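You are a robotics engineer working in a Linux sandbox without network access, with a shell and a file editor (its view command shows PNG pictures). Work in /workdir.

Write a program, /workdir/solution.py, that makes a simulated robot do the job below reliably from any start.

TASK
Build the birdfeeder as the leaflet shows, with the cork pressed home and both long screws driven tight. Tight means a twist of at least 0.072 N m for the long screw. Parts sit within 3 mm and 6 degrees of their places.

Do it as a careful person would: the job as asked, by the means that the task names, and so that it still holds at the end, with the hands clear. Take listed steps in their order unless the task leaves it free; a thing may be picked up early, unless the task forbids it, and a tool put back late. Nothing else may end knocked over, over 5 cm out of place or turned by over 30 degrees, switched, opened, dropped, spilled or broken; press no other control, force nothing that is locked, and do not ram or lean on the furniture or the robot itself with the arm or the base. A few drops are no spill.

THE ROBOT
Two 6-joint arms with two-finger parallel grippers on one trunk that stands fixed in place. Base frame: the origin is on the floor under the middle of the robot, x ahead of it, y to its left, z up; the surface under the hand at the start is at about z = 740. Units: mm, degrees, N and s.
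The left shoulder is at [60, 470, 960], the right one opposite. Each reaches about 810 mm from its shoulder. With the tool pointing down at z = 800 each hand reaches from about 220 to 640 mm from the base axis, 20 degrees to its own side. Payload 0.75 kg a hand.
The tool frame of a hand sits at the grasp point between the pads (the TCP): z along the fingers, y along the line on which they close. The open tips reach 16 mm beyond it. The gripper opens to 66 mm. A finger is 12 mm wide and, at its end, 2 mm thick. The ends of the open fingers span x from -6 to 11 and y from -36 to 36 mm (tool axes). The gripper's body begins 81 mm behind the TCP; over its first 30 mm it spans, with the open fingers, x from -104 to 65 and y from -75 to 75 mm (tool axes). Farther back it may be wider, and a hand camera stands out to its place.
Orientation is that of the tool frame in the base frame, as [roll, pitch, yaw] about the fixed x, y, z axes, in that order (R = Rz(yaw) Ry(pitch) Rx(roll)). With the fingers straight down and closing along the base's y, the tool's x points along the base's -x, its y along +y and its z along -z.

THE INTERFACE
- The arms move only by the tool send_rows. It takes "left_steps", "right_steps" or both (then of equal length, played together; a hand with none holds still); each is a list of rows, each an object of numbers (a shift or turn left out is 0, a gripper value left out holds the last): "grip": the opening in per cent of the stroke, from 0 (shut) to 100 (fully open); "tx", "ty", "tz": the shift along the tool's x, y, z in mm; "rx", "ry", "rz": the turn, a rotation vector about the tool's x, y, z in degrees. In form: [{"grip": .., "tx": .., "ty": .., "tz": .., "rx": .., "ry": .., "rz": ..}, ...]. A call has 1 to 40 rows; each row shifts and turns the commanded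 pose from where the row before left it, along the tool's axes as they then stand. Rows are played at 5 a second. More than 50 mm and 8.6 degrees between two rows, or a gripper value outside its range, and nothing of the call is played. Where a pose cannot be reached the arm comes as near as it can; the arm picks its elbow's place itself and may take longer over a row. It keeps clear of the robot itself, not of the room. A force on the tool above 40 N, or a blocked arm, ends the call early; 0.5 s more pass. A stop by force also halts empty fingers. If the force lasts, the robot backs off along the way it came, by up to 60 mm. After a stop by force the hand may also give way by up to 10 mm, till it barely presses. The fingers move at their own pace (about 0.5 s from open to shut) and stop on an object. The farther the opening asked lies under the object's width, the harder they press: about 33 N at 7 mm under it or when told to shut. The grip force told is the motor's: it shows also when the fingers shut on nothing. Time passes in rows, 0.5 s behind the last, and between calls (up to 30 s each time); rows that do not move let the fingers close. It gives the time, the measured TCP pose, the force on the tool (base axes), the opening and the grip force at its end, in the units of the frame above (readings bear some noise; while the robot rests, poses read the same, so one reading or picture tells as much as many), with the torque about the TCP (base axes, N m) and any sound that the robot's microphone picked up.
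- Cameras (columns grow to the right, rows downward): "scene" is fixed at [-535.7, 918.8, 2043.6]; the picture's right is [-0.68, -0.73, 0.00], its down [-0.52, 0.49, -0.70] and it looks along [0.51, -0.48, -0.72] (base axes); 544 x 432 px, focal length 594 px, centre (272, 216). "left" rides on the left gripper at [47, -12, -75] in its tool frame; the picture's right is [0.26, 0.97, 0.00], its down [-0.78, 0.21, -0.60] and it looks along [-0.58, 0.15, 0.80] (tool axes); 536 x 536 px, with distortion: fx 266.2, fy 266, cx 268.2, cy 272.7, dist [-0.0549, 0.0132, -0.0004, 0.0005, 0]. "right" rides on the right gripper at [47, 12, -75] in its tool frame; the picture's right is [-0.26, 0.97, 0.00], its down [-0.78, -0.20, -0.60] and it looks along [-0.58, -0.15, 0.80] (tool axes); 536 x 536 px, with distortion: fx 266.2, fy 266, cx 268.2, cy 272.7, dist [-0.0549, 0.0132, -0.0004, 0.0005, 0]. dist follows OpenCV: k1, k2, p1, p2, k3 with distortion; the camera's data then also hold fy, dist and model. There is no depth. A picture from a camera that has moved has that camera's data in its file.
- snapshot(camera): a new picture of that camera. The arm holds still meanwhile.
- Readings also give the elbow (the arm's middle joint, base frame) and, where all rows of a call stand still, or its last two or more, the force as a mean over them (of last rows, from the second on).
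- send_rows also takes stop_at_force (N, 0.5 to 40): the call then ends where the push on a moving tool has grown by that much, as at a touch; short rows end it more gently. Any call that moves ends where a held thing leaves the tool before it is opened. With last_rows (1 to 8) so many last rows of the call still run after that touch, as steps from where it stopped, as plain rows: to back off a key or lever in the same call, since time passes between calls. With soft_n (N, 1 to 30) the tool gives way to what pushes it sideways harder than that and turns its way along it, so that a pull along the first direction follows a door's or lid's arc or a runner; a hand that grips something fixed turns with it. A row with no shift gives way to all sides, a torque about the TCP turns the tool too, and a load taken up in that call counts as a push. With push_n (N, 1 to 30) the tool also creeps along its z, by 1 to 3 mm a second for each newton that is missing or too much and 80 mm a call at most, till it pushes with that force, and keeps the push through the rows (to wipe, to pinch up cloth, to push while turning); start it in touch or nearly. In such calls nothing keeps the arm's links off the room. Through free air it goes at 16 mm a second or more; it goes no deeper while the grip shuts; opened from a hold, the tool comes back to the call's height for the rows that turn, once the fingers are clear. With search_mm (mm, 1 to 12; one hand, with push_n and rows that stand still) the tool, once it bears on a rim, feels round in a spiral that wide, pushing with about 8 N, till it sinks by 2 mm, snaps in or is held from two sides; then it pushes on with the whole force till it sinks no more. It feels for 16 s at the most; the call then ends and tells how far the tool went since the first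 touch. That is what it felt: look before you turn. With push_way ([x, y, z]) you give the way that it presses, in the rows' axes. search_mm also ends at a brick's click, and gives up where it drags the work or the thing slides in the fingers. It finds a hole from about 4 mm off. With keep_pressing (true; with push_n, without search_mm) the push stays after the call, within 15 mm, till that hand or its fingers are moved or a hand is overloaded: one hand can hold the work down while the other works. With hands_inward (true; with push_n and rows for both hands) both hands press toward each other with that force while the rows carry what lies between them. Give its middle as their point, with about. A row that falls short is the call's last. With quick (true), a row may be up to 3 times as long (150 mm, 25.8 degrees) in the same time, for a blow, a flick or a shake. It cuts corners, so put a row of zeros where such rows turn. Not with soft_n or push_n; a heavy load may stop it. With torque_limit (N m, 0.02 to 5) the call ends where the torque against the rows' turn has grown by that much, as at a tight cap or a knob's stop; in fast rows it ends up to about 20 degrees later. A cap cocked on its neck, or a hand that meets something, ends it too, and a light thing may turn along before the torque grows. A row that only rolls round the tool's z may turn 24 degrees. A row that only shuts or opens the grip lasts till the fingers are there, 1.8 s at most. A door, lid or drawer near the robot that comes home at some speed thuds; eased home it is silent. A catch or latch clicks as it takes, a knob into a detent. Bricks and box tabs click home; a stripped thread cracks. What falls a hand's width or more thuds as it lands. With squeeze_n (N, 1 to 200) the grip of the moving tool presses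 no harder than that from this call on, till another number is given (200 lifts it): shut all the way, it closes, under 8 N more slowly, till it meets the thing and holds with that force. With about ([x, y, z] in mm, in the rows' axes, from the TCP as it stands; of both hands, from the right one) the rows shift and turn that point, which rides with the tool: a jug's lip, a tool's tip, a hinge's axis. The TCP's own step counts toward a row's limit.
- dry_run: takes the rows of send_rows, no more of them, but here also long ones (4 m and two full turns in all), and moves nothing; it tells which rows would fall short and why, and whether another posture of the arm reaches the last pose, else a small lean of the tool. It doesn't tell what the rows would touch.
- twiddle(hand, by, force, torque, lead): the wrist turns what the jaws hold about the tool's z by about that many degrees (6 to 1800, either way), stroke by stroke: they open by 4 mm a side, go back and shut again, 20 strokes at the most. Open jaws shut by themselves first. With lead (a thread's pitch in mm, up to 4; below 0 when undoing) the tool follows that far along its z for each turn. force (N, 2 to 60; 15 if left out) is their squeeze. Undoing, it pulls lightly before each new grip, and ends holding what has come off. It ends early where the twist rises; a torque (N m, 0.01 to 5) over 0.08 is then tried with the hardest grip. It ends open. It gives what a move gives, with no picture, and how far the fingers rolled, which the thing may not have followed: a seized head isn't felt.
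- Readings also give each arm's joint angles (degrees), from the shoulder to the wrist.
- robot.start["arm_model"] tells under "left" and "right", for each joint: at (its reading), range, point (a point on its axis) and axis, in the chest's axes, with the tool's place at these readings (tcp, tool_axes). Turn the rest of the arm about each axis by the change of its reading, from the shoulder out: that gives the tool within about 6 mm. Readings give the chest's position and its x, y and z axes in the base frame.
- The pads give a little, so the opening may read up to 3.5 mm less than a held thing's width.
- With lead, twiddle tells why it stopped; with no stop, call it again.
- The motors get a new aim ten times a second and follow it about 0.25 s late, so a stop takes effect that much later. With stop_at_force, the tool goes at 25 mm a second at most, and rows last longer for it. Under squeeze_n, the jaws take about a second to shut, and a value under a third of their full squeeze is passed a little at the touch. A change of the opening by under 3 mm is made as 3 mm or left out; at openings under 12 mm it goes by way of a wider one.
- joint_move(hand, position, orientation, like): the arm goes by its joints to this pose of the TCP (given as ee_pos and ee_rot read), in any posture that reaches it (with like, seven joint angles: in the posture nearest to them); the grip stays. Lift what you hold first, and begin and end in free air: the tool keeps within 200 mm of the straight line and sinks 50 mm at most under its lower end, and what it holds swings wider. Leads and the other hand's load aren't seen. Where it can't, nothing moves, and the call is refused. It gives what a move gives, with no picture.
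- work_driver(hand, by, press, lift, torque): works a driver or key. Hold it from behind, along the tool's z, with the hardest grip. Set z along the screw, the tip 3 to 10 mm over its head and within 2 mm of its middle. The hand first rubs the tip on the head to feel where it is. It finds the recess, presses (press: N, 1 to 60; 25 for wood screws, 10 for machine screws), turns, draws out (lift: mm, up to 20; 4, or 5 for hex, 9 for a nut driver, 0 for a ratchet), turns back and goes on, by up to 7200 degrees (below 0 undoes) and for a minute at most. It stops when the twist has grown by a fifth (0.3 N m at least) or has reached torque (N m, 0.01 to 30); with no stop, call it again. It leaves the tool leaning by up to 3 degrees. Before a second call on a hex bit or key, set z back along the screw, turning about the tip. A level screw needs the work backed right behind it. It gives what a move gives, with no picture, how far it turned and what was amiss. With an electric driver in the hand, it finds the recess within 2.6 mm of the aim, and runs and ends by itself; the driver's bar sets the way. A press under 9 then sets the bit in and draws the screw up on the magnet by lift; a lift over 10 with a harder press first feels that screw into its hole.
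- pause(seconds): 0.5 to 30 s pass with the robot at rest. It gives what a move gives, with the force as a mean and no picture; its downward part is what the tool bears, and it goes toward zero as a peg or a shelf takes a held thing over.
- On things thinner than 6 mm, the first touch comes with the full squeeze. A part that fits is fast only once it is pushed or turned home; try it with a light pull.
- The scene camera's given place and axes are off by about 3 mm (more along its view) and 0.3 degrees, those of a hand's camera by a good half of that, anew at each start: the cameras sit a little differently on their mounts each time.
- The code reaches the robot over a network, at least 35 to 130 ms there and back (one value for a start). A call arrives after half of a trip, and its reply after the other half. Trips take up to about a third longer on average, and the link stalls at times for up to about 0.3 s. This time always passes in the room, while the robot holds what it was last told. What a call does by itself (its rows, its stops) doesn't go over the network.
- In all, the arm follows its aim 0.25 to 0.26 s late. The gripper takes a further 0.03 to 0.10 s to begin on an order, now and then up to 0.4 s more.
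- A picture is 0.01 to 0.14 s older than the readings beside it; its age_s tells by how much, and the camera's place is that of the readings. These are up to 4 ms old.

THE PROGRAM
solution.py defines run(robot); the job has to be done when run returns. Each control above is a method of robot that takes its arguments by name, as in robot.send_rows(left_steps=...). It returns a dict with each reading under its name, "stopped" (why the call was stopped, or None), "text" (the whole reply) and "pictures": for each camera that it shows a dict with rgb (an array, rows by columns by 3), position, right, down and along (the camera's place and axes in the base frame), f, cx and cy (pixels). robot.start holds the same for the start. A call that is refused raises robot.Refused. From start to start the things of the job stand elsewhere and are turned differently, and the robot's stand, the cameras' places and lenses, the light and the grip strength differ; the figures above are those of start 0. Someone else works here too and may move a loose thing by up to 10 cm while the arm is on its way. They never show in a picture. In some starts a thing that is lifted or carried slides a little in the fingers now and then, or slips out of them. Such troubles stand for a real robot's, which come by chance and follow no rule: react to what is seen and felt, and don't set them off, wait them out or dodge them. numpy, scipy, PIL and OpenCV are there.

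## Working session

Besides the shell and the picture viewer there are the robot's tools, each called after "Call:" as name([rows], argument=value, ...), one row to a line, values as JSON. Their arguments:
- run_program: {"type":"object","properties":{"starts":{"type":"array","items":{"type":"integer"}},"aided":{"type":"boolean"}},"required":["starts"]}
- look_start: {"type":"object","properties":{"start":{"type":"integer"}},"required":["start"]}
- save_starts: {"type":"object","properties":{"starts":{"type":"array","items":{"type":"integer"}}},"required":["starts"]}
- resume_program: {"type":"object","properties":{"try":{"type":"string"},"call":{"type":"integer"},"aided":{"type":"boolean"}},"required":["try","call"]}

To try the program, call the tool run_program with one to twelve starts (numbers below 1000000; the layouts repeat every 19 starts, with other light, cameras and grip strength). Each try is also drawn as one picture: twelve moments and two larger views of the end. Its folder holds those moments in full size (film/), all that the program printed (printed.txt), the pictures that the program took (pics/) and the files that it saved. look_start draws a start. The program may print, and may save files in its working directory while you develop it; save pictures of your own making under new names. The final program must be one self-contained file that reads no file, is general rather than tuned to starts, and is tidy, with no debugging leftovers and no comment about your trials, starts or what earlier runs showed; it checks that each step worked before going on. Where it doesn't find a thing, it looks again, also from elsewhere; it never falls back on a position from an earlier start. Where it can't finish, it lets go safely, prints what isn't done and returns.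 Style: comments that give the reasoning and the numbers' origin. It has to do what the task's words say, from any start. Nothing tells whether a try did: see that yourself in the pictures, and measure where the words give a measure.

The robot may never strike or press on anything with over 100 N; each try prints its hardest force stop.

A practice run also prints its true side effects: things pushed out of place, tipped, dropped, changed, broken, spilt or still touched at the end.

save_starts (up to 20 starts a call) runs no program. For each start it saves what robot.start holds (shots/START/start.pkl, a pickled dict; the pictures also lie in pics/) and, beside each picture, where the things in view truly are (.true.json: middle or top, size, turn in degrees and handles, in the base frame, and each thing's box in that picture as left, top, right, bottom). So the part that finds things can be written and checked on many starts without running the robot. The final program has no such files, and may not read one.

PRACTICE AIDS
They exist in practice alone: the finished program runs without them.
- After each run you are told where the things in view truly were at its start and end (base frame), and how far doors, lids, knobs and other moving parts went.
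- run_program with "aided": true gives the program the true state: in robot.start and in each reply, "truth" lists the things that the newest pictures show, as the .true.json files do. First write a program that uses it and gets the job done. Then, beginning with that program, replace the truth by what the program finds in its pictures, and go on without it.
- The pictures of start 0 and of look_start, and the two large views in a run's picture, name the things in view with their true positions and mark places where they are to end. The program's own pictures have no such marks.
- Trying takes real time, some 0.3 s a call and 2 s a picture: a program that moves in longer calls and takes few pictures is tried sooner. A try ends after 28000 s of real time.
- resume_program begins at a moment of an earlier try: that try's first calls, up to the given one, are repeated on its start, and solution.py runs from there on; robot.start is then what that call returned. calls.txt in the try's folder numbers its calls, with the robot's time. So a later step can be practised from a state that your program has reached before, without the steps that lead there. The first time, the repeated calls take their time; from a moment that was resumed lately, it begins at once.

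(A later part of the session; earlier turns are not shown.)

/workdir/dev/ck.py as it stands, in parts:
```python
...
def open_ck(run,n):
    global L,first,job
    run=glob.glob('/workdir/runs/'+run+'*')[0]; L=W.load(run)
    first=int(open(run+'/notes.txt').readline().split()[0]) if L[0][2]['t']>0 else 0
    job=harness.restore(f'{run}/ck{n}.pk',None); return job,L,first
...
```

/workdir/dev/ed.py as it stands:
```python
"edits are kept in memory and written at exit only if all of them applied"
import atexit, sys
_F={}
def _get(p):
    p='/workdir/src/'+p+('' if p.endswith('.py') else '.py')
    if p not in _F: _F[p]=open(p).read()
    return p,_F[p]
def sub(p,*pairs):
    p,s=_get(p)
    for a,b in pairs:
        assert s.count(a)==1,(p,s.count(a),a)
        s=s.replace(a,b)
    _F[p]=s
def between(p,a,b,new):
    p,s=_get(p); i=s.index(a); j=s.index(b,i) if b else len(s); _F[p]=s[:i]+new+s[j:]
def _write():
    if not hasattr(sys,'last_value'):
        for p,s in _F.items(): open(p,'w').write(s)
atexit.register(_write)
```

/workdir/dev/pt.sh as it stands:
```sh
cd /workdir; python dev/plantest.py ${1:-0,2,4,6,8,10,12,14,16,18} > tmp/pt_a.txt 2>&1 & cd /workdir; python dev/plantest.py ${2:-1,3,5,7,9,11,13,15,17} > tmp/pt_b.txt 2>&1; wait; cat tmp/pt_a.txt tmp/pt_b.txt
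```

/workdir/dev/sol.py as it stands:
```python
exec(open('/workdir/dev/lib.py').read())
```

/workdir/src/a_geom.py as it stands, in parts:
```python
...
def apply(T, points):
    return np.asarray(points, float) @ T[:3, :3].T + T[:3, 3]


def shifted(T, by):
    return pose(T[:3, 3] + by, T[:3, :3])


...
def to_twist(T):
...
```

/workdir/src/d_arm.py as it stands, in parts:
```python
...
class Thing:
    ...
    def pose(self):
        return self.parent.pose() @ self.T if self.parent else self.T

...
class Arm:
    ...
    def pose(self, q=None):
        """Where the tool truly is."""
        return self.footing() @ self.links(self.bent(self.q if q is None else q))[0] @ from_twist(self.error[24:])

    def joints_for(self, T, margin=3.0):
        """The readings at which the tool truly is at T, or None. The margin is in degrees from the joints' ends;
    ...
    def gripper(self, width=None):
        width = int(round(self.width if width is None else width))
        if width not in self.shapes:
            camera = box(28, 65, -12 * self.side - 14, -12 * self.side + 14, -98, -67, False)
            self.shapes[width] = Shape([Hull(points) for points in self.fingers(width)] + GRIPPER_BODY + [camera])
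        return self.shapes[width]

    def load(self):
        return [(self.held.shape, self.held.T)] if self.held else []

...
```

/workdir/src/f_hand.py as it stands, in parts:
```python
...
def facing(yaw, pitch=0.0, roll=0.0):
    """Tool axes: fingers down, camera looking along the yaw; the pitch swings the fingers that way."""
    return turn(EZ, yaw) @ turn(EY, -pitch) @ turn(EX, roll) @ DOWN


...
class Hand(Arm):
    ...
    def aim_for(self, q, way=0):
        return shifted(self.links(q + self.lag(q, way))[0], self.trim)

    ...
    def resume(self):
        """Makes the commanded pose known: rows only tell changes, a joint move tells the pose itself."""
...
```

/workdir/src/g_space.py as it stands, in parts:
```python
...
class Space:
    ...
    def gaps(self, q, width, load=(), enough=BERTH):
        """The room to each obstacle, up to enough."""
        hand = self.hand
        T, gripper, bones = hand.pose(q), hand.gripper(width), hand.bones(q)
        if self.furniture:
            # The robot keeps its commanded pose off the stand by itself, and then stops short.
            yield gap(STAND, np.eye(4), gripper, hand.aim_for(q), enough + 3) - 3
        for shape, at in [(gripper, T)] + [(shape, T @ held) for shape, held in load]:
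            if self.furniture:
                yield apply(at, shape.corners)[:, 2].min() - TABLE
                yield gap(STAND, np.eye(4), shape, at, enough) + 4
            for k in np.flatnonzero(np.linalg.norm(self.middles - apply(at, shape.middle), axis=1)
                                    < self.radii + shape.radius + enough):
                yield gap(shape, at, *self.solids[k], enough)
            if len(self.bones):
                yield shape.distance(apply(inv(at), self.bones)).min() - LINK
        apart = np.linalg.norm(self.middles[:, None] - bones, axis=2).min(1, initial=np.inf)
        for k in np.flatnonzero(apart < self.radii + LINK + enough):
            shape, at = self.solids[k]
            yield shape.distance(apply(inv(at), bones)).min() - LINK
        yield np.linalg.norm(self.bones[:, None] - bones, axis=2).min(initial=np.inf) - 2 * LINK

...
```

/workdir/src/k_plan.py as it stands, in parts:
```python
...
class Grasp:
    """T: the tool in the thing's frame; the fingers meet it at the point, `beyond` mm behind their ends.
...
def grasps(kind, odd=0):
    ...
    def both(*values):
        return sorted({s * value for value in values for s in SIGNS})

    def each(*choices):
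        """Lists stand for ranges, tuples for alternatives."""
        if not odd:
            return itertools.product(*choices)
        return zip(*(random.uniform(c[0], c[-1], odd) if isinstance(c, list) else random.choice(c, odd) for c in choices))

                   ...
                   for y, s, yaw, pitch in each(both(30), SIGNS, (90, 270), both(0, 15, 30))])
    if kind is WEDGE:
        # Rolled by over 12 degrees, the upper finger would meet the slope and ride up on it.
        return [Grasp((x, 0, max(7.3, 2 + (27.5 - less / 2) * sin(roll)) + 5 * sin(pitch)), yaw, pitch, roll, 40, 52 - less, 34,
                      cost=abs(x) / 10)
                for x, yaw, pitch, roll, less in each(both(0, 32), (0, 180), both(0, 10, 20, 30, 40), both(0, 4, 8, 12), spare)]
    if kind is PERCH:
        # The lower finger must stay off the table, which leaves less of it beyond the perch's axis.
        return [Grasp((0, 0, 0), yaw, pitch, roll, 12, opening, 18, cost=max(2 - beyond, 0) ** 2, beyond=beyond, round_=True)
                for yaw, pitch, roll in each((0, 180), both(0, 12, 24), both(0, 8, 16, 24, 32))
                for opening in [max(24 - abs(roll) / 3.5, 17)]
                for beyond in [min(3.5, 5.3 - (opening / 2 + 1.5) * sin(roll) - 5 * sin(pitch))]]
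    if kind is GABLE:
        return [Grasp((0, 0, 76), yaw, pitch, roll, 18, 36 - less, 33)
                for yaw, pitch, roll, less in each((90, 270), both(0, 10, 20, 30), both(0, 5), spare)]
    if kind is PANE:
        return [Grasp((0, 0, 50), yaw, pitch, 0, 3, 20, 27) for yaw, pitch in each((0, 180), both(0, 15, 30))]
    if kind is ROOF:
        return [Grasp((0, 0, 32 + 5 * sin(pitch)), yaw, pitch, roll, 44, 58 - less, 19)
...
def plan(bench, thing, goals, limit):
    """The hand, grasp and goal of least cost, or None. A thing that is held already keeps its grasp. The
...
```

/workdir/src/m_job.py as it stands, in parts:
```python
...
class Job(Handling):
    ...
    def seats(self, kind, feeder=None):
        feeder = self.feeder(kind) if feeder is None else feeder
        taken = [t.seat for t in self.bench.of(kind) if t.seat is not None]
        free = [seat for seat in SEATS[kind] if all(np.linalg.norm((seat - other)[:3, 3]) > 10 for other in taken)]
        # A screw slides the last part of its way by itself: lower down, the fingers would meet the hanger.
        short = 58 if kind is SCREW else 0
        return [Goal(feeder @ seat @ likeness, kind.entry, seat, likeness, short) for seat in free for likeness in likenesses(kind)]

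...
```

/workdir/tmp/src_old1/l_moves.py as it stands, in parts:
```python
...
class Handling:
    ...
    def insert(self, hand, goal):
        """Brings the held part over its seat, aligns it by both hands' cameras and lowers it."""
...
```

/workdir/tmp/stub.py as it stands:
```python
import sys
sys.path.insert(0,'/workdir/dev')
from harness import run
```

```bash
cd /workdir; cat > solution.py <<'EOF'
import sys
sys.path.insert(0,'/workdir/dev')
import harness, sol, pickle, re
from sol import *
def main(job):
    h=job.bench.left; r=job.bench.robot; h.resume(); out=[]
    def row(a,b,w):
        t=to_twist(inv(a)@b); return dict(zip(('tx','ty','tz','rx','ry','rz'),np.r_[t[:3],t[3:]/DEG].tolist()),grip=w/.66)
    h.go(h.pose(),width=17); h.resume()
    rnd=np.random.default_rng(0)
    for k in range(260):
        yaw=rnd.choice((90,270))-2; pitch,roll,z,w=rnd.uniform((-20,14,751,10),(20,42,768,24))
        R=facing(yaw,pitch,roll)
        if R[0,2]>0: R=facing(yaw,pitch,-roll)
        top=pose((260,228,900),R); a=pose((225,228,z),R); b=pose((170,228,z),R)
        txt=r.dry_run(left_steps=[row(h.aim,top,w),row(top,a,w),row(a,b,w)])['text']
        out.append((b,w,txt))
    print(out[0][2],out[1][2]); pickle.dump(out,open('probe.pk','wb'))
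def run(robot): harness.run(robot,main)
EOF
```

```text
(no output)
```

Call:
resume_program(try="030_start85", call=166)

```text
start 85: the program ran to its end; ended at 408 s after 263 calls; force stops 0; side effects: none; picture: runs/033_start85/film.png
truly, at the start (base frame, mm): feeder base middle [366.0, -57.0, 754.0], turned -94.0 degrees; seed wedge middle [198.0, 43.0, 756.0], turned -91.0 degrees; feeder gable middle [414.0, 361.0, 790.0], turned -69.0 degrees; clear pane middle [410.0, 215.0, 782.0], turned -90.0 degrees; feeder perch middle [188.0, 228.0, 746.0], turned -92.0 degrees; feeder gable middle [259.0, 395.0, 790.0], turned -65.0 degrees; clear pane middle [470.0, 215.0, 782.0], turned -90.0 degrees; feeder perch middle [323.0, 230.0, 746.0], turned -92.0 degrees; green feeder roof middle [251.0, -312.0, 761.0], turned -89.0 degrees; feeder hanger middle [408.0, -365.0, 771.0], turned -74.0 degrees; filler cork middle [418.0, -236.0, 752.0], turned -179.0 degrees; long screw middle [480.0, -210.0, 812.0], turned -90.0 degrees; long screw middle [480.0, -260.0, 812.0], turned -90.0 degrees; electric cross screwdriver middle [479.0, -382.0, 899.0], turned -90.0 degrees; way bar (green end pushed in: it drives in; red: o middle [474.0, -382.0, 848.0], slid to 5.0 (shut -5.0, open 5.0); cross screwdriver middle [480.0, -466.0, 841.0], turned -90.0 degrees
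truly, at the end (base frame, mm): feeder base middle [345.0, -1.0, 754.0], turned -91.0 degrees; seed wedge middle [346.0, -1.0, 772.0], turned -91.0 degrees; feeder gable middle [414.0, 361.0, 790.0], turned -69.0 degrees; clear pane middle [410.0, 215.0, 782.0], turned -90.0 degrees; feeder perch middle [188.0, 228.0, 746.0], turned -92.0 degrees; feeder gable middle [259.0, 395.0, 790.0], turned -65.0 degrees; clear pane middle [470.0, 215.0, 782.0], turned -90.0 degrees; feeder perch middle [252.0, 0.0, 756.0], turned -91.0 degrees; green feeder roof middle [251.0, -312.0, 761.0], turned -89.0 degrees; feeder hanger middle [408.0, -365.0, 771.0], turned -74.0 degrees; filler cork middle [418.0, -236.0, 752.0], turned -179.0 degrees; long screw middle [480.0, -210.0, 812.0], turned -90.0 degrees; electric cross screwdriver middle [479.0, -382.0, 899.0], turned -90.0 degrees; way bar (green end pushed in: it drives in; red: o middle [474.0, -382.0, 848.0], slid to 5.0 (shut -5.0, open 5.0); electric cross screwdriver shaft middle [480.0, -382.0, 795.0], turned to 0.0 degrees (shut 0.0, open 360.0); cross screwdriver middle [480.0, -466.0, 841.0], turned -90.0 degrees
truly, parts that move: way bar (green end pushed in: it drives in; red: o slides from -5 (shut) to 5 (open) mm: 5 at the start, 5 to 5 on the way, 5 at the end; electric cross screwdriver shaft turns from 0 (shut) to 360 (open) degrees: 0 at the start, 0 to 0 on the way, 0 at the end
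resumed 030_start85/ck166.pk
left hand would fall short: row 3 (row 3: the arm would meet the robot's body; short by 55.0 mm and 0.0 degrees; no clear posture reaches the last pose from here) left hand would fall short: row 3 (row 3: the arm would meet the robot's body; short by 24.0 mm and 0.0 degrees; no clear posture reaches the last pose from here)
calls 429 sim 395 real 28 cpu 0 MB 95
```

```bash
cd /workdir; cat > tmp/t.py <<'EOF'
import sys; sys.path.insert(0,'/workdir/dev')
from ck import *
import re
job,L,first=open_ck('030_start85',166); h=job.bench.left
out=pickle.load(open('runs/033_start85/probe.pk','rb')); rows=[]
for b,w,txt in out:
    m=re.findall(r'row (\d): ([^;]*); short by ([\d.]+)',txt)
    if len(m)!=1 or m[0][0]!='3' or float(m[0][2])>54: continue
    T=shifted(b,float(m[0][2])*EX); G=h.gripper(w)
    roll=math.degrees(math.asin(-T[0,2])); pitch=math.degrees(math.asin(T[1,2]))
    rows.append((roll,pitch,T[1,0]>0,T[2,3],w,T[0,3],gap(STAND,np.eye(4),G,T,25),apply(T,TIP)[0]))
R=np.array(rows,float); print(len(R),len(out))
for r in R[np.argsort(R[:,0])][::3]: print(np.round(r,1))
EOF
python tmp/t.py
```

```text
156 260
[ 13.8   9.6   1.  763.3  19.5 203.    2.7 199.3]
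[ 15.    3.4   1.  754.3  23.2 208.    1.4 204. ]
[ 15.5  12.4   1.  764.1  21.5 202.    2.  197.9]
[ 16.2 -13.5   1.  757.5  16.  215.    0.6 210.7]
[ 16.7  -3.6   1.  755.1  21.3 201.    2.2 196.5]
[ 17.6  10.2   1.  762.4  20.  200.    3.1 195.3]
[ 18.6   0.8   1.  762.5  14.5 199.    6.3 194. ]
[ 19.1   1.3   1.  767.5  22.6 199.    2.5 193.9]
[ 20.1   8.7   1.  762.8  19.7 199.    4.8 193.6]
[ 20.7 -10.4   1.  757.2  15.8 198.    2.  192.5]
[ 21.5   8.4   1.  757.1  18.1 198.    2.5 192.3]
[ 21.8  -8.3   1.  754.7  21.9 196.    1.  190.2]
[ 22.1  -7.6   1.  754.2  22.1 196.    1.3 190.1]
[ 23.    5.2   1.  760.7  19.1 196.    4.9 189.9]
[ 23.4  13.2   1.  751.2  23.  207.   -1.3 200.8]
[ 24.6  12.9   1.  766.5  17.9 195.    4.4 188.5]
[ 25.    2.6   1.  754.9  20.5 195.    4.4 188.4]
[ 25.3  15.7   1.  757.7  12.8 195.   -1.3 188.3]
[ 25.9 -15.2   0.  754.4  11.3 195.   -3.7 187.9]
[ 26.5   8.3   1.  751.8  21.3 194.    0.7 187. ]
[ 27.2  -6.6   1.  759.6  21.1 194.    2.9 186.8]
[ 27.6   5.3   1.  759.   21.5 194.    2.6 186.7]
[ 28.   -9.    1.  758.2  22.3 194.    2.7 186.6]
[ 28.2  -1.5   1.  761.7  11.1 194.    7.  186.6]
[ 28.3  11.7   1.  759.9  11.2 194.    5.6 186.5]
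[ 29.    7.8   1.  761.4  18.6 194.    3.7 186.4]
[ 29.4   6.4   1.  751.4  17.9 193.    4.2 185.3]
[ 29.8  -8.2   1.  754.   15.4 193.    5.7 185.2]
[ 30.4   8.    1.  757.   20.3 193.    3.  185. ]
[ 30.8   5.5   1.  751.3  12.3 193.    6.1 184.9]
[ 31.3  -9.7   1.  762.1  22.8 194.    2.  185.8]
[ 31.4  -8.8   1.  754.3  11.6 193.    5.7 184.8]
[ 31.5 -13.    1.  763.4  17.6 194.    4.  185.7]
[ 32.  -12.2   0.  758.   18.6 194.    3.5 185.4]
[ 32.5   7.8   1.  754.4  23.2 192.    1.8 183.5]
[ 32.7   8.    1.  763.   19.5 194.    3.4 185.5]
[ 33.2  14.8   1.  764.4  21.2 194.    2.5 185.3]
[ 33.7  13.2   1.  759.9  14.3 193.    5.  184.2]
[ 34.1 -10.9   1.  756.   20.7 193.    3.3 184.1]
[ 34.6  -1.7   1.  759.8  16.5 193.    4.3 184. ]
[ 34.9   4.7   1.  758.5  18.2 193.    4.  184. ]
[ 35.3  17.    1.  757.5  11.5 193.    4.  183.9]
[ 35.8 -14.4   1.  761.1  17.5 193.    3.7 183.8]
[ 36.2  -9.7   1.  766.1  18.8 194.    3.  184.7]
[ 36.9 -10.3   0.  755.1  10.9 192.    6.4 182.3]
[ 37.6   3.3   1.  755.5  23.2 191.    1.7 181.4]
[ 37.9   4.5   1.  758.8  11.8 192.    5.8 182.3]
[ 38.2  11.7   1.  764.4  17.8 194.    3.5 184.2]
[ 39.1 -11.7   0.  767.   13.7 196.    5.5 185.8]
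[ 40.2   6.5   1.  754.4  17.2 191.    4.2 180.8]
[ 40.5  -4.2   1.  761.7  13.2 193.    6.  182.7]
[ 41.7  -0.6   1.  758.3  21.8 191.    1.7 180.5]
```

```bash
cd /workdir; sed -i 's/G=h.gripper(w)/G=h.gripper(17)/; s/^for r in R.*$//' tmp/t.py; cat >> tmp/t.py <<'EOF'
print(np.percentile(R[:,6],[0,10,25,50,75,90,100]))
for lo in range(14,42,4):
    s=(R[:,0]>=lo)&(R[:,0]<lo+4); print(lo,s.sum(),np.round(np.percentile(R[s,6],[0,50,100]),1))
print(np.round(R[np.argsort(-R[:,6])[:5]],1))
import collections
print(collections.Counter((b[1,0]>0,re.sub(r'[\d.]+ mm.*','',t)[:90], '55.0' in t) for b,w,t in out))
EOF
python tmp/t.py
```

```text
156 260
[-3.74  0.66  3.29  4.21  4.81  5.3   6.61]
14 15 [-2.5  2.   5.3]
18 19 [-3.1  4.7  6.6]
22 20 [-3.7  4.8  6. ]
26 28 [-2.7  4.5  5.5]
30 30 [-3.2  4.3  5.3]
34 27 [1.4 4.  5. ]
38 14 [3.1 3.9 5. ]
[[ 21.6  -4.9   1.  765.7  13.8 198.    6.6 192.2]
 [ 21.1 -10.    1.  765.9  10.8 198.    6.1 192.4]
 [ 23.3   6.8   1.  765.   16.4 196.    6.  189.8]
 [ 25.3   2.7   1.  756.2  13.2 195.    5.9 188.3]
 [ 23.    5.2   1.  760.7  19.1 196.    5.8 189.9]]
Counter({(np.True_, "left hand would fall short: row 3 (row 3: the arm would meet the robot's body; short by ", False): 142, (np.False_, 'left hand would fall short: row 1, 2, 3 (row 1: joint 6 at its end (1 is at the shoulder);', False): 88, (np.False_, "left hand would fall short: row 3 (row 3: the arm would meet the robot's body; short by ", False): 16, (np.False_, 'left hand would fall short: row 1, 2, 3 (row 1: joint 6 at its end (1 is at the shoulder);', True): 10, (np.True_, "left hand would fall short: row 3 (row 3: the arm would meet the robot's body; short by ", True): 2, (np.True_, "left hand would fall short: row 2, 3 (row 2: the arm would meet the robot's body; short by",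 False): 2})
```

```bash
cd /workdir; cp tmp/stub.py solution.py; cat > tmp/e.py <<'EOF'
exec(open('dev/ed.py').read())
sub('g_space.py',("hand.aim_for(q), enough + 3) - 3","hand.aim_for(q), enough + 4.5) - 4.5"))
sub('k_plan.py',("""        return [Grasp((0, 0, 0), yaw, pitch, roll, 12, opening, 18, cost=max(2 - beyond, 0) ** 2, beyond=beyond, round_=True)
                for yaw, pitch, roll in each((0, 180), both(0, 12, 24), both(0, 8, 16, 24, 32))
""","""        return [Grasp((x, 0, 0), yaw, pitch, roll, 12, opening, 18, cost=max(2 - beyond, 0) ** 2 + abs(x) / 30,
                      beyond=beyond, round_=True)
                for x, yaw, pitch, roll in each(both(75 if odd else 0), (0, 180), both(0, 12, 24), both(0, 8, 16, 24, 32))
"""))
EOF
python tmp/e.py; cat > tmp/t.py <<'EOF'
import sys; sys.path.insert(0,'/workdir/dev')
from ck import *
for run,n in (('029_start66',113),('030_start85',166)):
    job,L,first=open_ck(run,n)
    t=[t for t in job.bench.of(PERCH) if t.seat is None][0]; h=job.bench.left
    T0=t.T.copy(); print(T0[:3,3])
    for dx in (0,-2):
        t0=time.time(); t.T=shifted(T0,dx*EX); p=plan(job.bench,t,job.seats(PERCH),60)
        if p:
            g=p[1]; T=t.pose()@g.T; print(dx,(g.T@pose(g.contact))[:3,3],'beyond',16-g.contact[2],'roll',math.degrees(math.asin(-T[0,2])),'aim gap',gap(STAND,np.eye(4),h.gripper(g.opening),h.aim_for(h.joints_for(T)),25))
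EOF
python tmp/t.py; bash dev/pt.sh 0,9,17,1,2,3,5,6,7,8 18,4,12,10,11,13,14,15,16
```

```text
[179.31 228.   746.  ]
plan perch left cost 16.21 grasp [ -0.5 41.6 175. ] odd goal [246.4 -4.3 755.9] -90.13 0
0 [50.08  0.    0.  ] beyond 0.7653616320323948 roll 26.735127863655382 aim gap 5.340443313382622
plan perch left cost 19.92 grasp [ -2.4 -48.6 -172.9] odd goal [246.4 -4.3 755.9] 89.87 0
-2 [61.3  0.   0. ] beyond -0.04893112101996877 roll 31.430005626369653 aim gap 5.765526983398466
[180.67 229.31 746.  ]
plan perch left cost 15.72 grasp [ -0.5 41.6 175. ] odd goal [432.5 -3.3 755.9] 89.31 0
0 [50.08  0.    0.  ] beyond 0.7653616320323948 roll 26.733850251793744 aim gap 6.006295385728638
plan perch left cost 19.28 grasp [ -2.4 -48.6 -172.9] odd goal [432.5 -3.3 755.9] 89.31 0
-2 [61.3  0.   0. ] beyond -0.04893112101996877 roll 31.43035594224582 aim gap 5.991290537291925
0  {'The birdfeeder is built.'} calls 469 pics 165 sim 1002 cpu 16 wedr4 corl2 perl6 perl9 gabl0 gabl1 panl0 panl0 roor2 corl2 hanr4 scrr1 scrr1 drir1 drir0 ["5.23 [338. 30.] ['wedge', 'cork']"]
9  {'The birdfeeder is built.'} calls 474 pics 168 sim 957 cpu 45 wedl10 wedl2 perl7 perl14 gabl0 gabl3 panl0 panl1 roor1 corr3 hanr3 scrr1 scrr1 drir1 drir0 ["3.32 [338.  0.] ['wedge']"]
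17  {'The birdfeeder is built.'} calls 460 pics 165 sim 937 cpu 13 wedl8 corr2 perl5 perl8 gabl0 gabl1 panl0 panl0 roor1 corr3 hanr3 scrr1 scrr1 drir1 drir0 ["5.32 [338. 40.] ['wedge', 'cork']"]
1  {'The birdfeeder is built.'} calls 445 pics 160 sim 908 cpu 11 wedl8 perl6 perl8 gabl0 gabl1 panl0 panl0 roor1 corr5 hanr4 scrr1 scrr1 drir1 drir0 ["1.00 [338. 30.] ['wedge']"]
2  {'The birdfeeder is built.'} calls 466 pics 165 sim 966 cpu 14 wedr4 wedr3 perl3 perl8 gabl0 gabl1 panl0 panl0 roor1 corr10 hanr4 scrr1 scrr1 drir1 drir0 ["1.13 [338. 30.] ['wedge']"]
3  {'The birdfeeder is built.'} calls 504 pics 175 sim 1025 cpu 29 perl8 roor2 corr2 wedl7 perl6 perl5 gabl0 gabl2 panl0 panl1 roor2 corr3 hanr6 scrr1 scrr1 drir1 drir0 ["14.92 [338. 10.] ['perch', 'roof', 'cork']"]
5  {'The birdfeeder is built.'} calls 444 pics 160 sim 904 cpu 11 wedl4 perl3 perl8 gabl0 gabl1 panl0 panl0 roor1 corl2 hanr3 scrr1 scrr1 drir1 drir0 ["1.18 [338. 30.] ['wedge']"]
6  {'The birdfeeder is built.'} calls 446 pics 160 sim 900 cpu 12 wedl6 perl7 perl5 gabl0 gabl3 panl0 panl1 roor1 corr3 hanr5 scrr1 scrr1 drir1 drir0 ["5.00 [338. -10.] ['wedge']"]
7  {'The birdfeeder is built.'} calls 452 pics 160 sim 965 cpu 12 wedr4 perl6 perl8 gabl0 gabl1 panl0 panl0 roor1 corr6 hanr4 scrr1 scrr1 drir1 drir0 ["2.43 [338. 30.] ['wedge']"]
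8  {'The birdfeeder is built.'} calls 508 pics 175 sim 1067 cpu 17 wedl4 perl7 hanr7 corl3 perl5 perl8 gabl1 gabl1 panl0 panl0 roor1 corl3 hanr2 scrr1 scrr1 drir1 drir0 ["13.05 [338. 30.] ['wedge', 'perch', 'hanger', 'cork']"]
18  {'The birdfeeder is built.'} calls 450 pics 160 sim 936 cpu 11 wedl8 perl6 perl9 gabl0 gabl1 panl0 panl0 roor2 corr3 hanr5 scrr1 scrr1 drir1 drir0 ["1.40 [338. 30.] ['wedge']"]
4  {'The birdfeeder is built.'} calls 468 pics 165 sim 970 cpu 16 wedr4 corl2 perl6 perl5 gabl0 gabl1 panl0 panl0 roor1 corl2 hanr2 scrr1 scrr1 drir2 drir0 ["6.02 [338. 30.] ['wedge', 'cork']"]
12  {'The birdfeeder is built.'} calls 487 pics 173 sim 990 cpu 44 wedl8 corr3 wedl2 perl8 perl5 gabl0 gabl3 panl0 panl1 roor1 corr3 hanr5 scrr1 scrr1 drir1 drir0 ["10.70 [338. -10.] ['wedge', 'cork']"]
10  {'The birdfeeder is built.'} calls 481 pics 165 sim 1043 cpu 14 wedl3 corl1 perl3 perl8 gabl0 gabl1 panl0 panl0 roor1 corl3 hanr5 scrr1 scrr1 drir1 drir0 ["5.22 [338. 30.] ['wedge', 'cork']"]
11  {'The birdfeeder is built.'} calls 479 pics 170 sim 971 cpu 21 wedr3 perl9 corr2 perl6 perl8 gabl0 gabl2 panl0 panl1 roor1 corr3 hanr7 scrr1 scrr1 drir1 drir0 ["10.08 [338. 10.] ['wedge', 'perch', 'cork']"]
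13  {'The birdfeeder is built.'} calls 465 pics 165 sim 954 cpu 15 wedr4 corr2 perl7 perl8 gabl1 gabl3 panl0 panl1 roor1 corr3 hanr4 scrr1 scrr1 drir1 drir0 ["9.18 [338. -10.] ['wedge', 'cork']"]
14  {'The birdfeeder is built.'} calls 467 pics 165 sim 978 cpu 20 wedl6 perl7 perl6 perl8 gabl0 gabl2 panl0 panl1 roor2 corl5 hanr4 scrr1 scrr1 drir1 drir0 ["6.15 [338. 10.] ['wedge', 'perch']"]
15  {'The birdfeeder is built.'} calls 482 pics 165 sim 1053 cpu 22 wedl4 corl3 perl4 perl8 gabl1 gabl1 panl0 panl0 roor2 corl2 hanr4 scrr1 scrr2 drir2 drir0 ["10.30 [328. 60.] ['wedge', 'cork']"]
16  {'The birdfeeder is built.'} calls 457 pics 160 sim 972 cpu 26 wedr5 perl5 perl8 gabl0 gabl1 panl0 panl0 roor1 corr3 hanr13 scrr1 scrr1 drir2 drir0 ["1.10 [338. 30.] ['wedge']"]
```

Call:
resume_program(try="030_start85", call=166, aided=true)

```text
start 85: the program ran to its end; ended at 517 s after 58 calls; force stops 0; side effects: none; picture: runs/034_start85/film.png
truly, at the start (base frame, mm): feeder base middle [366.0, -57.0, 754.0], turned -94.0 degrees; seed wedge middle [198.0, 43.0, 756.0], turned -91.0 degrees; feeder gable middle [414.0, 361.0, 790.0], turned -69.0 degrees; clear pane middle [410.0, 215.0, 782.0], turned -90.0 degrees; feeder perch middle [188.0, 228.0, 746.0], turned -92.0 degrees; feeder gable middle [259.0, 395.0, 790.0], turned -65.0 degrees; clear pane middle [470.0, 215.0, 782.0], turned -90.0 degrees; feeder perch middle [323.0, 230.0, 746.0], turned -92.0 degrees; green feeder roof middle [251.0, -312.0, 761.0], turned -89.0 degrees; feeder hanger middle [408.0, -365.0, 771.0], turned -74.0 degrees; filler cork middle [418.0, -236.0, 752.0], turned -179.0 degrees; long screw middle [480.0, -210.0, 812.0], turned -90.0 degrees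; long screw middle [480.0, -260.0, 812.0], turned -90.0 degrees; electric cross screwdriver middle [479.0, -382.0, 899.0], turned -90.0 degrees; way bar (green end pushed in: it drives in; red: o middle [474.0, -382.0, 848.0], slid to 5.0 (shut -5.0, open 5.0); cross screwdriver middle [480.0, -466.0, 841.0], turned -90.0 degrees
truly, at the end (base frame, mm): feeder base middle [346.0, -1.0, 754.0], turned -91.0 degrees; seed wedge middle [346.0, -1.0, 772.0], turned -91.0 degrees; feeder gable middle [414.0, 361.0, 790.0], turned -69.0 degrees; clear pane middle [410.0, 215.0, 782.0], turned -90.0 degrees; feeder perch middle [441.0, -2.0, 756.0], turned -91.0 degrees; feeder gable middle [259.0, 395.0, 790.0], turned -65.0 degrees; clear pane middle [470.0, 215.0, 782.0], turned -90.0 degrees; feeder perch middle [253.0, 0.0, 756.0], turned -91.0 degrees; green feeder roof middle [251.0, -312.0, 761.0], turned -89.0 degrees; feeder hanger middle [408.0, -365.0, 771.0], turned -74.0 degrees; filler cork middle [418.0, -236.0, 752.0], turned -179.0 degrees; long screw middle [480.0, -210.0, 812.0], turned -90.0 degrees; long screw middle [480.0, -260.0, 812.0], turned -90.0 degrees; leaflet middle [671.0, 258.0, 873.0], turned -100.0 degrees; way bar (green end pushed in: it drives in; red: o middle [474.0, -382.0, 848.0], slid to 5.0 (shut -5.0, open 5.0); electric cross screwdriver middle [479.0, -382.0, 899.0], turned -90.0 degrees
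truly, parts that move: way bar (green end pushed in: it drives in; red: o slides from -5 (shut) to 5 (open) mm: 5 at the start, 5 to 5 on the way, 5 at the end; electric cross screwdriver shaft turns from 0 (shut) to 360 (open) degrees: 0 at the start, 0 to 0 on the way, 0 at the end
resumed 030_start85/ck166.pk
the perch: the grasp missed the perch
stopped by cfg
calls 224 sim 517 real 79 cpu 17 MB 136
```

Call:
resume_program(try="029_start66", call=113, aided=true)

```text
start 66: the program ran to its end; ended at 420 s after 55 calls; force stops 0; side effects: none; picture: runs/035_start66/film.png
truly, at the start (base frame, mm): feeder base middle [366.0, -57.0, 754.0], turned -94.0 degrees; seed wedge middle [198.0, 43.0, 756.0], turned -91.0 degrees; feeder gable middle [414.0, 361.0, 790.0], turned -69.0 degrees; clear pane middle [410.0, 215.0, 782.0], turned -90.0 degrees; feeder perch middle [188.0, 228.0, 746.0], turned -92.0 degrees; feeder gable middle [259.0, 395.0, 790.0], turned -65.0 degrees; clear pane middle [470.0, 215.0, 782.0], turned -90.0 degrees; feeder perch middle [324.0, 230.0, 746.0], turned -92.0 degrees; green feeder roof middle [251.0, -312.0, 761.0], turned -89.0 degrees; feeder hanger middle [408.0, -365.0, 771.0], turned -74.0 degrees; filler cork middle [418.0, -236.0, 752.0], turned -179.0 degrees; long screw middle [480.0, -210.0, 812.0], turned -90.0 degrees; long screw middle [480.0, -260.0, 812.0], turned -90.0 degrees; electric cross screwdriver middle [479.0, -383.0, 899.0], turned -90.0 degrees; way bar (green end pushed in: it drives in; red: o middle [474.0, -383.0, 848.0], slid to 5.0 (shut -5.0, open 5.0); cross screwdriver middle [480.0, -466.0, 841.0], turned -90.0 degrees
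truly, at the end (base frame, mm): feeder base middle [349.0, -5.0, 754.0], turned -90.0 degrees; seed wedge middle [348.0, -5.0, 772.0], turned -90.0 degrees; feeder gable middle [414.0, 361.0, 790.0], turned -69.0 degrees; clear pane middle [410.0, 215.0, 782.0], turned -90.0 degrees; feeder perch middle [255.0, -4.0, 756.0], turned -90.0 degrees; feeder gable middle [259.0, 395.0, 790.0], turned -65.0 degrees; clear pane middle [470.0, 215.0, 782.0], turned -90.0 degrees; feeder perch middle [442.0, -6.0, 756.0], turned 90.0 degrees; green feeder roof middle [251.0, -312.0, 761.0], turned -89.0 degrees; feeder hanger middle [408.0, -365.0, 771.0], turned -74.0 degrees; filler cork middle [418.0, -236.0, 752.0], turned -179.0 degrees; long screw middle [480.0, -210.0, 812.0], turned -90.0 degrees; long screw middle [480.0, -260.0, 812.0], turned -90.0 degrees; electric cross screwdriver middle [479.0, -383.0, 899.0], turned -90.0 degrees; way bar (green end pushed in: it drives in; red: o middle [474.0, -383.0, 848.0], slid to 5.0 (shut -5.0, open 5.0); electric cross screwdriver shaft middle [480.0, -383.0, 795.0], turned to 0.0 degrees (shut 0.0, open 360.0)
truly, parts that move: way bar (green end pushed in: it drives in; red: o slides from -5 (shut) to 5 (open) mm: 5 at the start, 5 to 5 on the way, 5 at the end; electric cross screwdriver shaft turns from 0 (shut) to 360 (open) degrees: 0 at the start, 0 to 0 on the way, 0 at the end
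resumed 029_start66/ck113.pk
the perch: the grasp missed the perch
stopped by cfg
calls 168 sim 419 real 80 cpu 16 MB 134
```

```bash
cd /workdir; for r in runs/034* runs/035*; do grep -v "slide\|=====" $r/notes.txt | head -22 | cut -c1-140; done
```

```text
166  392 plan perch left cost 16.23 grasp [ -0.5 41.6 175. ] odd goal [335. 480. 746.] 135.00 0.00
169  408   see l perch  451 [-2.53 -0.44 -0.25 -0.01 -0.02 -0.04]
171  409   see l perch  353 [-0.06 0.13 -0.14 -0.01 -0.01 0.02]
171  409   settle [16.7 2.1 31.2]
173  416   settle [-0.9 -0.71 -0.98]
174  417   settle [ 3.33 -0.85 9.79]
176  420   settle [ 3.  -0.5  5.38]
177  423   settle [ 3.14 -0.91 5.14]
181  430 grip perch 0.00 [-2.71 1.36 -6.56 -0.74 -0.17 -0.14]
182  431 TROUBLE the perch the grasp missed the perch
187  441 still perch 0.53
187  441 plan perch left cost 17.77 grasp [ -1.9 -44.6 -174. ] odd goal [432.5 -2.7 755.9] 89.29 0
189  446   see l perch  438 [-0.06 -1.04 -0.13 -0.01 -0.02 0.15]
191  448   see l perch  346 [-0.24 0.08 -0.05 -0.  -0.02 0.01]
191  448   settle [14.3 -2.7 22.8]
193  454   settle [-1.7  1.38 -1.3 ]
194  456   settle [1.55 0.9 2.27]
195  458   settle [0.78 0.26 1.49]
196  460   settle [0.91 0.31 1.15]
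200  466 grip perch 10.40 [ 1.04 -0.23 0.47 0.06 0.1  0.04]
202  469   see l perch  267 [-0.19 0.14 0.12 0.02 0.15 -0.04]
206  489 watch right 7 [0.98 0.99 0.99]
113  296 plan perch left cost 17.37 grasp [ -0.5 41.6 175. ] odd goal [335. 480. 746.] 135.00 0.00
115  312   see l perch  401 [-0.72 0.45 -0.24 -0.01 -0.01 -0.13]
117  313   see l perch  382 [-0.18 0.23 -0.22 -0.01 -0.01 -0.01]
117  313   settle [15.7 -1.9 35.2]
119  320   settle [-0.89 -0.27 0.06]
120  321   settle [ 5.12 0.78 12.52]
122  325   settle [ 4.44 0.41 10.43]
123  328   settle [ 3.33 1.13 10.73]
127  337 grip perch 0.00 [-0.15 -0.38 -9.57 -0.13 0.08 -0.78]
128  338 TROUBLE the perch the grasp missed the perch
133  348 still perch 0.45
133  348 plan perch left cost 19.86 grasp [ -2.4 -48.6 -172.9] odd goal [246.6 -4. 755.9] 89.82 0
135  353   see l perch  393 [-0.48 -0.57 -0.21 -0.01 -0.03 -0.01]
137  356   see l perch  409 [-0.33 0.23 -0.16 -0.01 -0.02 -0.01]
137  356   settle [12.2 -0.5 26. ]
139  362   settle [-0.47 0.27 -1.65]
140  364   settle [-0.66 0.81 2.17]
141  366   settle [0.43 0.04 1.38]
142  368   settle [-0.24 0.52 1.36]
146  374 grip perch 10.50 [ 0.13 -0.13 1.63 0.13 0.21 -0.07]
148  378   see l perch  221 [ 0.27 0.09 0.29 0.08 0.27 -0.16]
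150  389 watch right 10 [0.89 0.95 0.96]
```

```bash
cd /workdir && ls && wc -l src/* && cat tmp/cfg.json && cat dev/build.py && cat dev/ed.py
```

```text
bak
dev
pics
runs
shots
solution.py
src
start0
tmp
   101 src/a_geom.py
   145 src/b_shape.py
   144 src/c_parts.py
   257 src/d_arm.py
   231 src/e_view.py
   161 src/f_hand.py
    84 src/g_space.py
   161 src/h_bench.py
   127 src/i_find.py
   228 src/j_survey.py
   287 src/k_plan.py
   388 src/l_moves.py
   423 src/m_job.py
  2737 total
{"troubles":6,"resume":["030_start85/ck166.pk","029_start66/ck113.pk"],"stop":"the gable"}
"concatenates src/ into one file without the DEV lines"
import glob, re, sys
text=''.join(open(f).read() for f in sorted(glob.glob('/workdir/src/*.py')))
text='\n'.join(l for l in text.split('\n') if not l.rstrip().endswith('# DEV'))
text=re.sub(r'\n{4,}','\n\n\n',text).rstrip()+'\n'
text=re.sub(r'([^\n#])\n(# -{20})',r'\1\n\n\n\2',text) if False else text
open(sys.argv[1] if len(sys.argv)>1 else '/workdir/tmp/built.py','w').write(text)
compile(text,'solution.py','exec'); print(len(text.split('\n')),'lines')
"edits are kept in memory and written at exit only if all of them applied"
import atexit, sys
_F={}
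def _get(p):
    p='/workdir/src/'+p+('' if p.endswith('.py') else '.py')
    if p not in _F: _F[p]=open(p).read()
    return p,_F[p]
def sub(p,*pairs):
    p,s=_get(p)
    for a,b in pairs:
        assert s.count(a)==1,(p,s.count(a),a)
        s=s.replace(a,b)
    _F[p]=s
def between(p,a,b,new):
    p,s=_get(p); i=s.index(a); j=s.index(b,i) if b else len(s); _F[p]=s[:i]+new+s[j:]
def _write():
    if not hasattr(sys,'last_value'):
        for p,s in _F.items(): open(p,'w').write(s)
atexit.register(_write)
```

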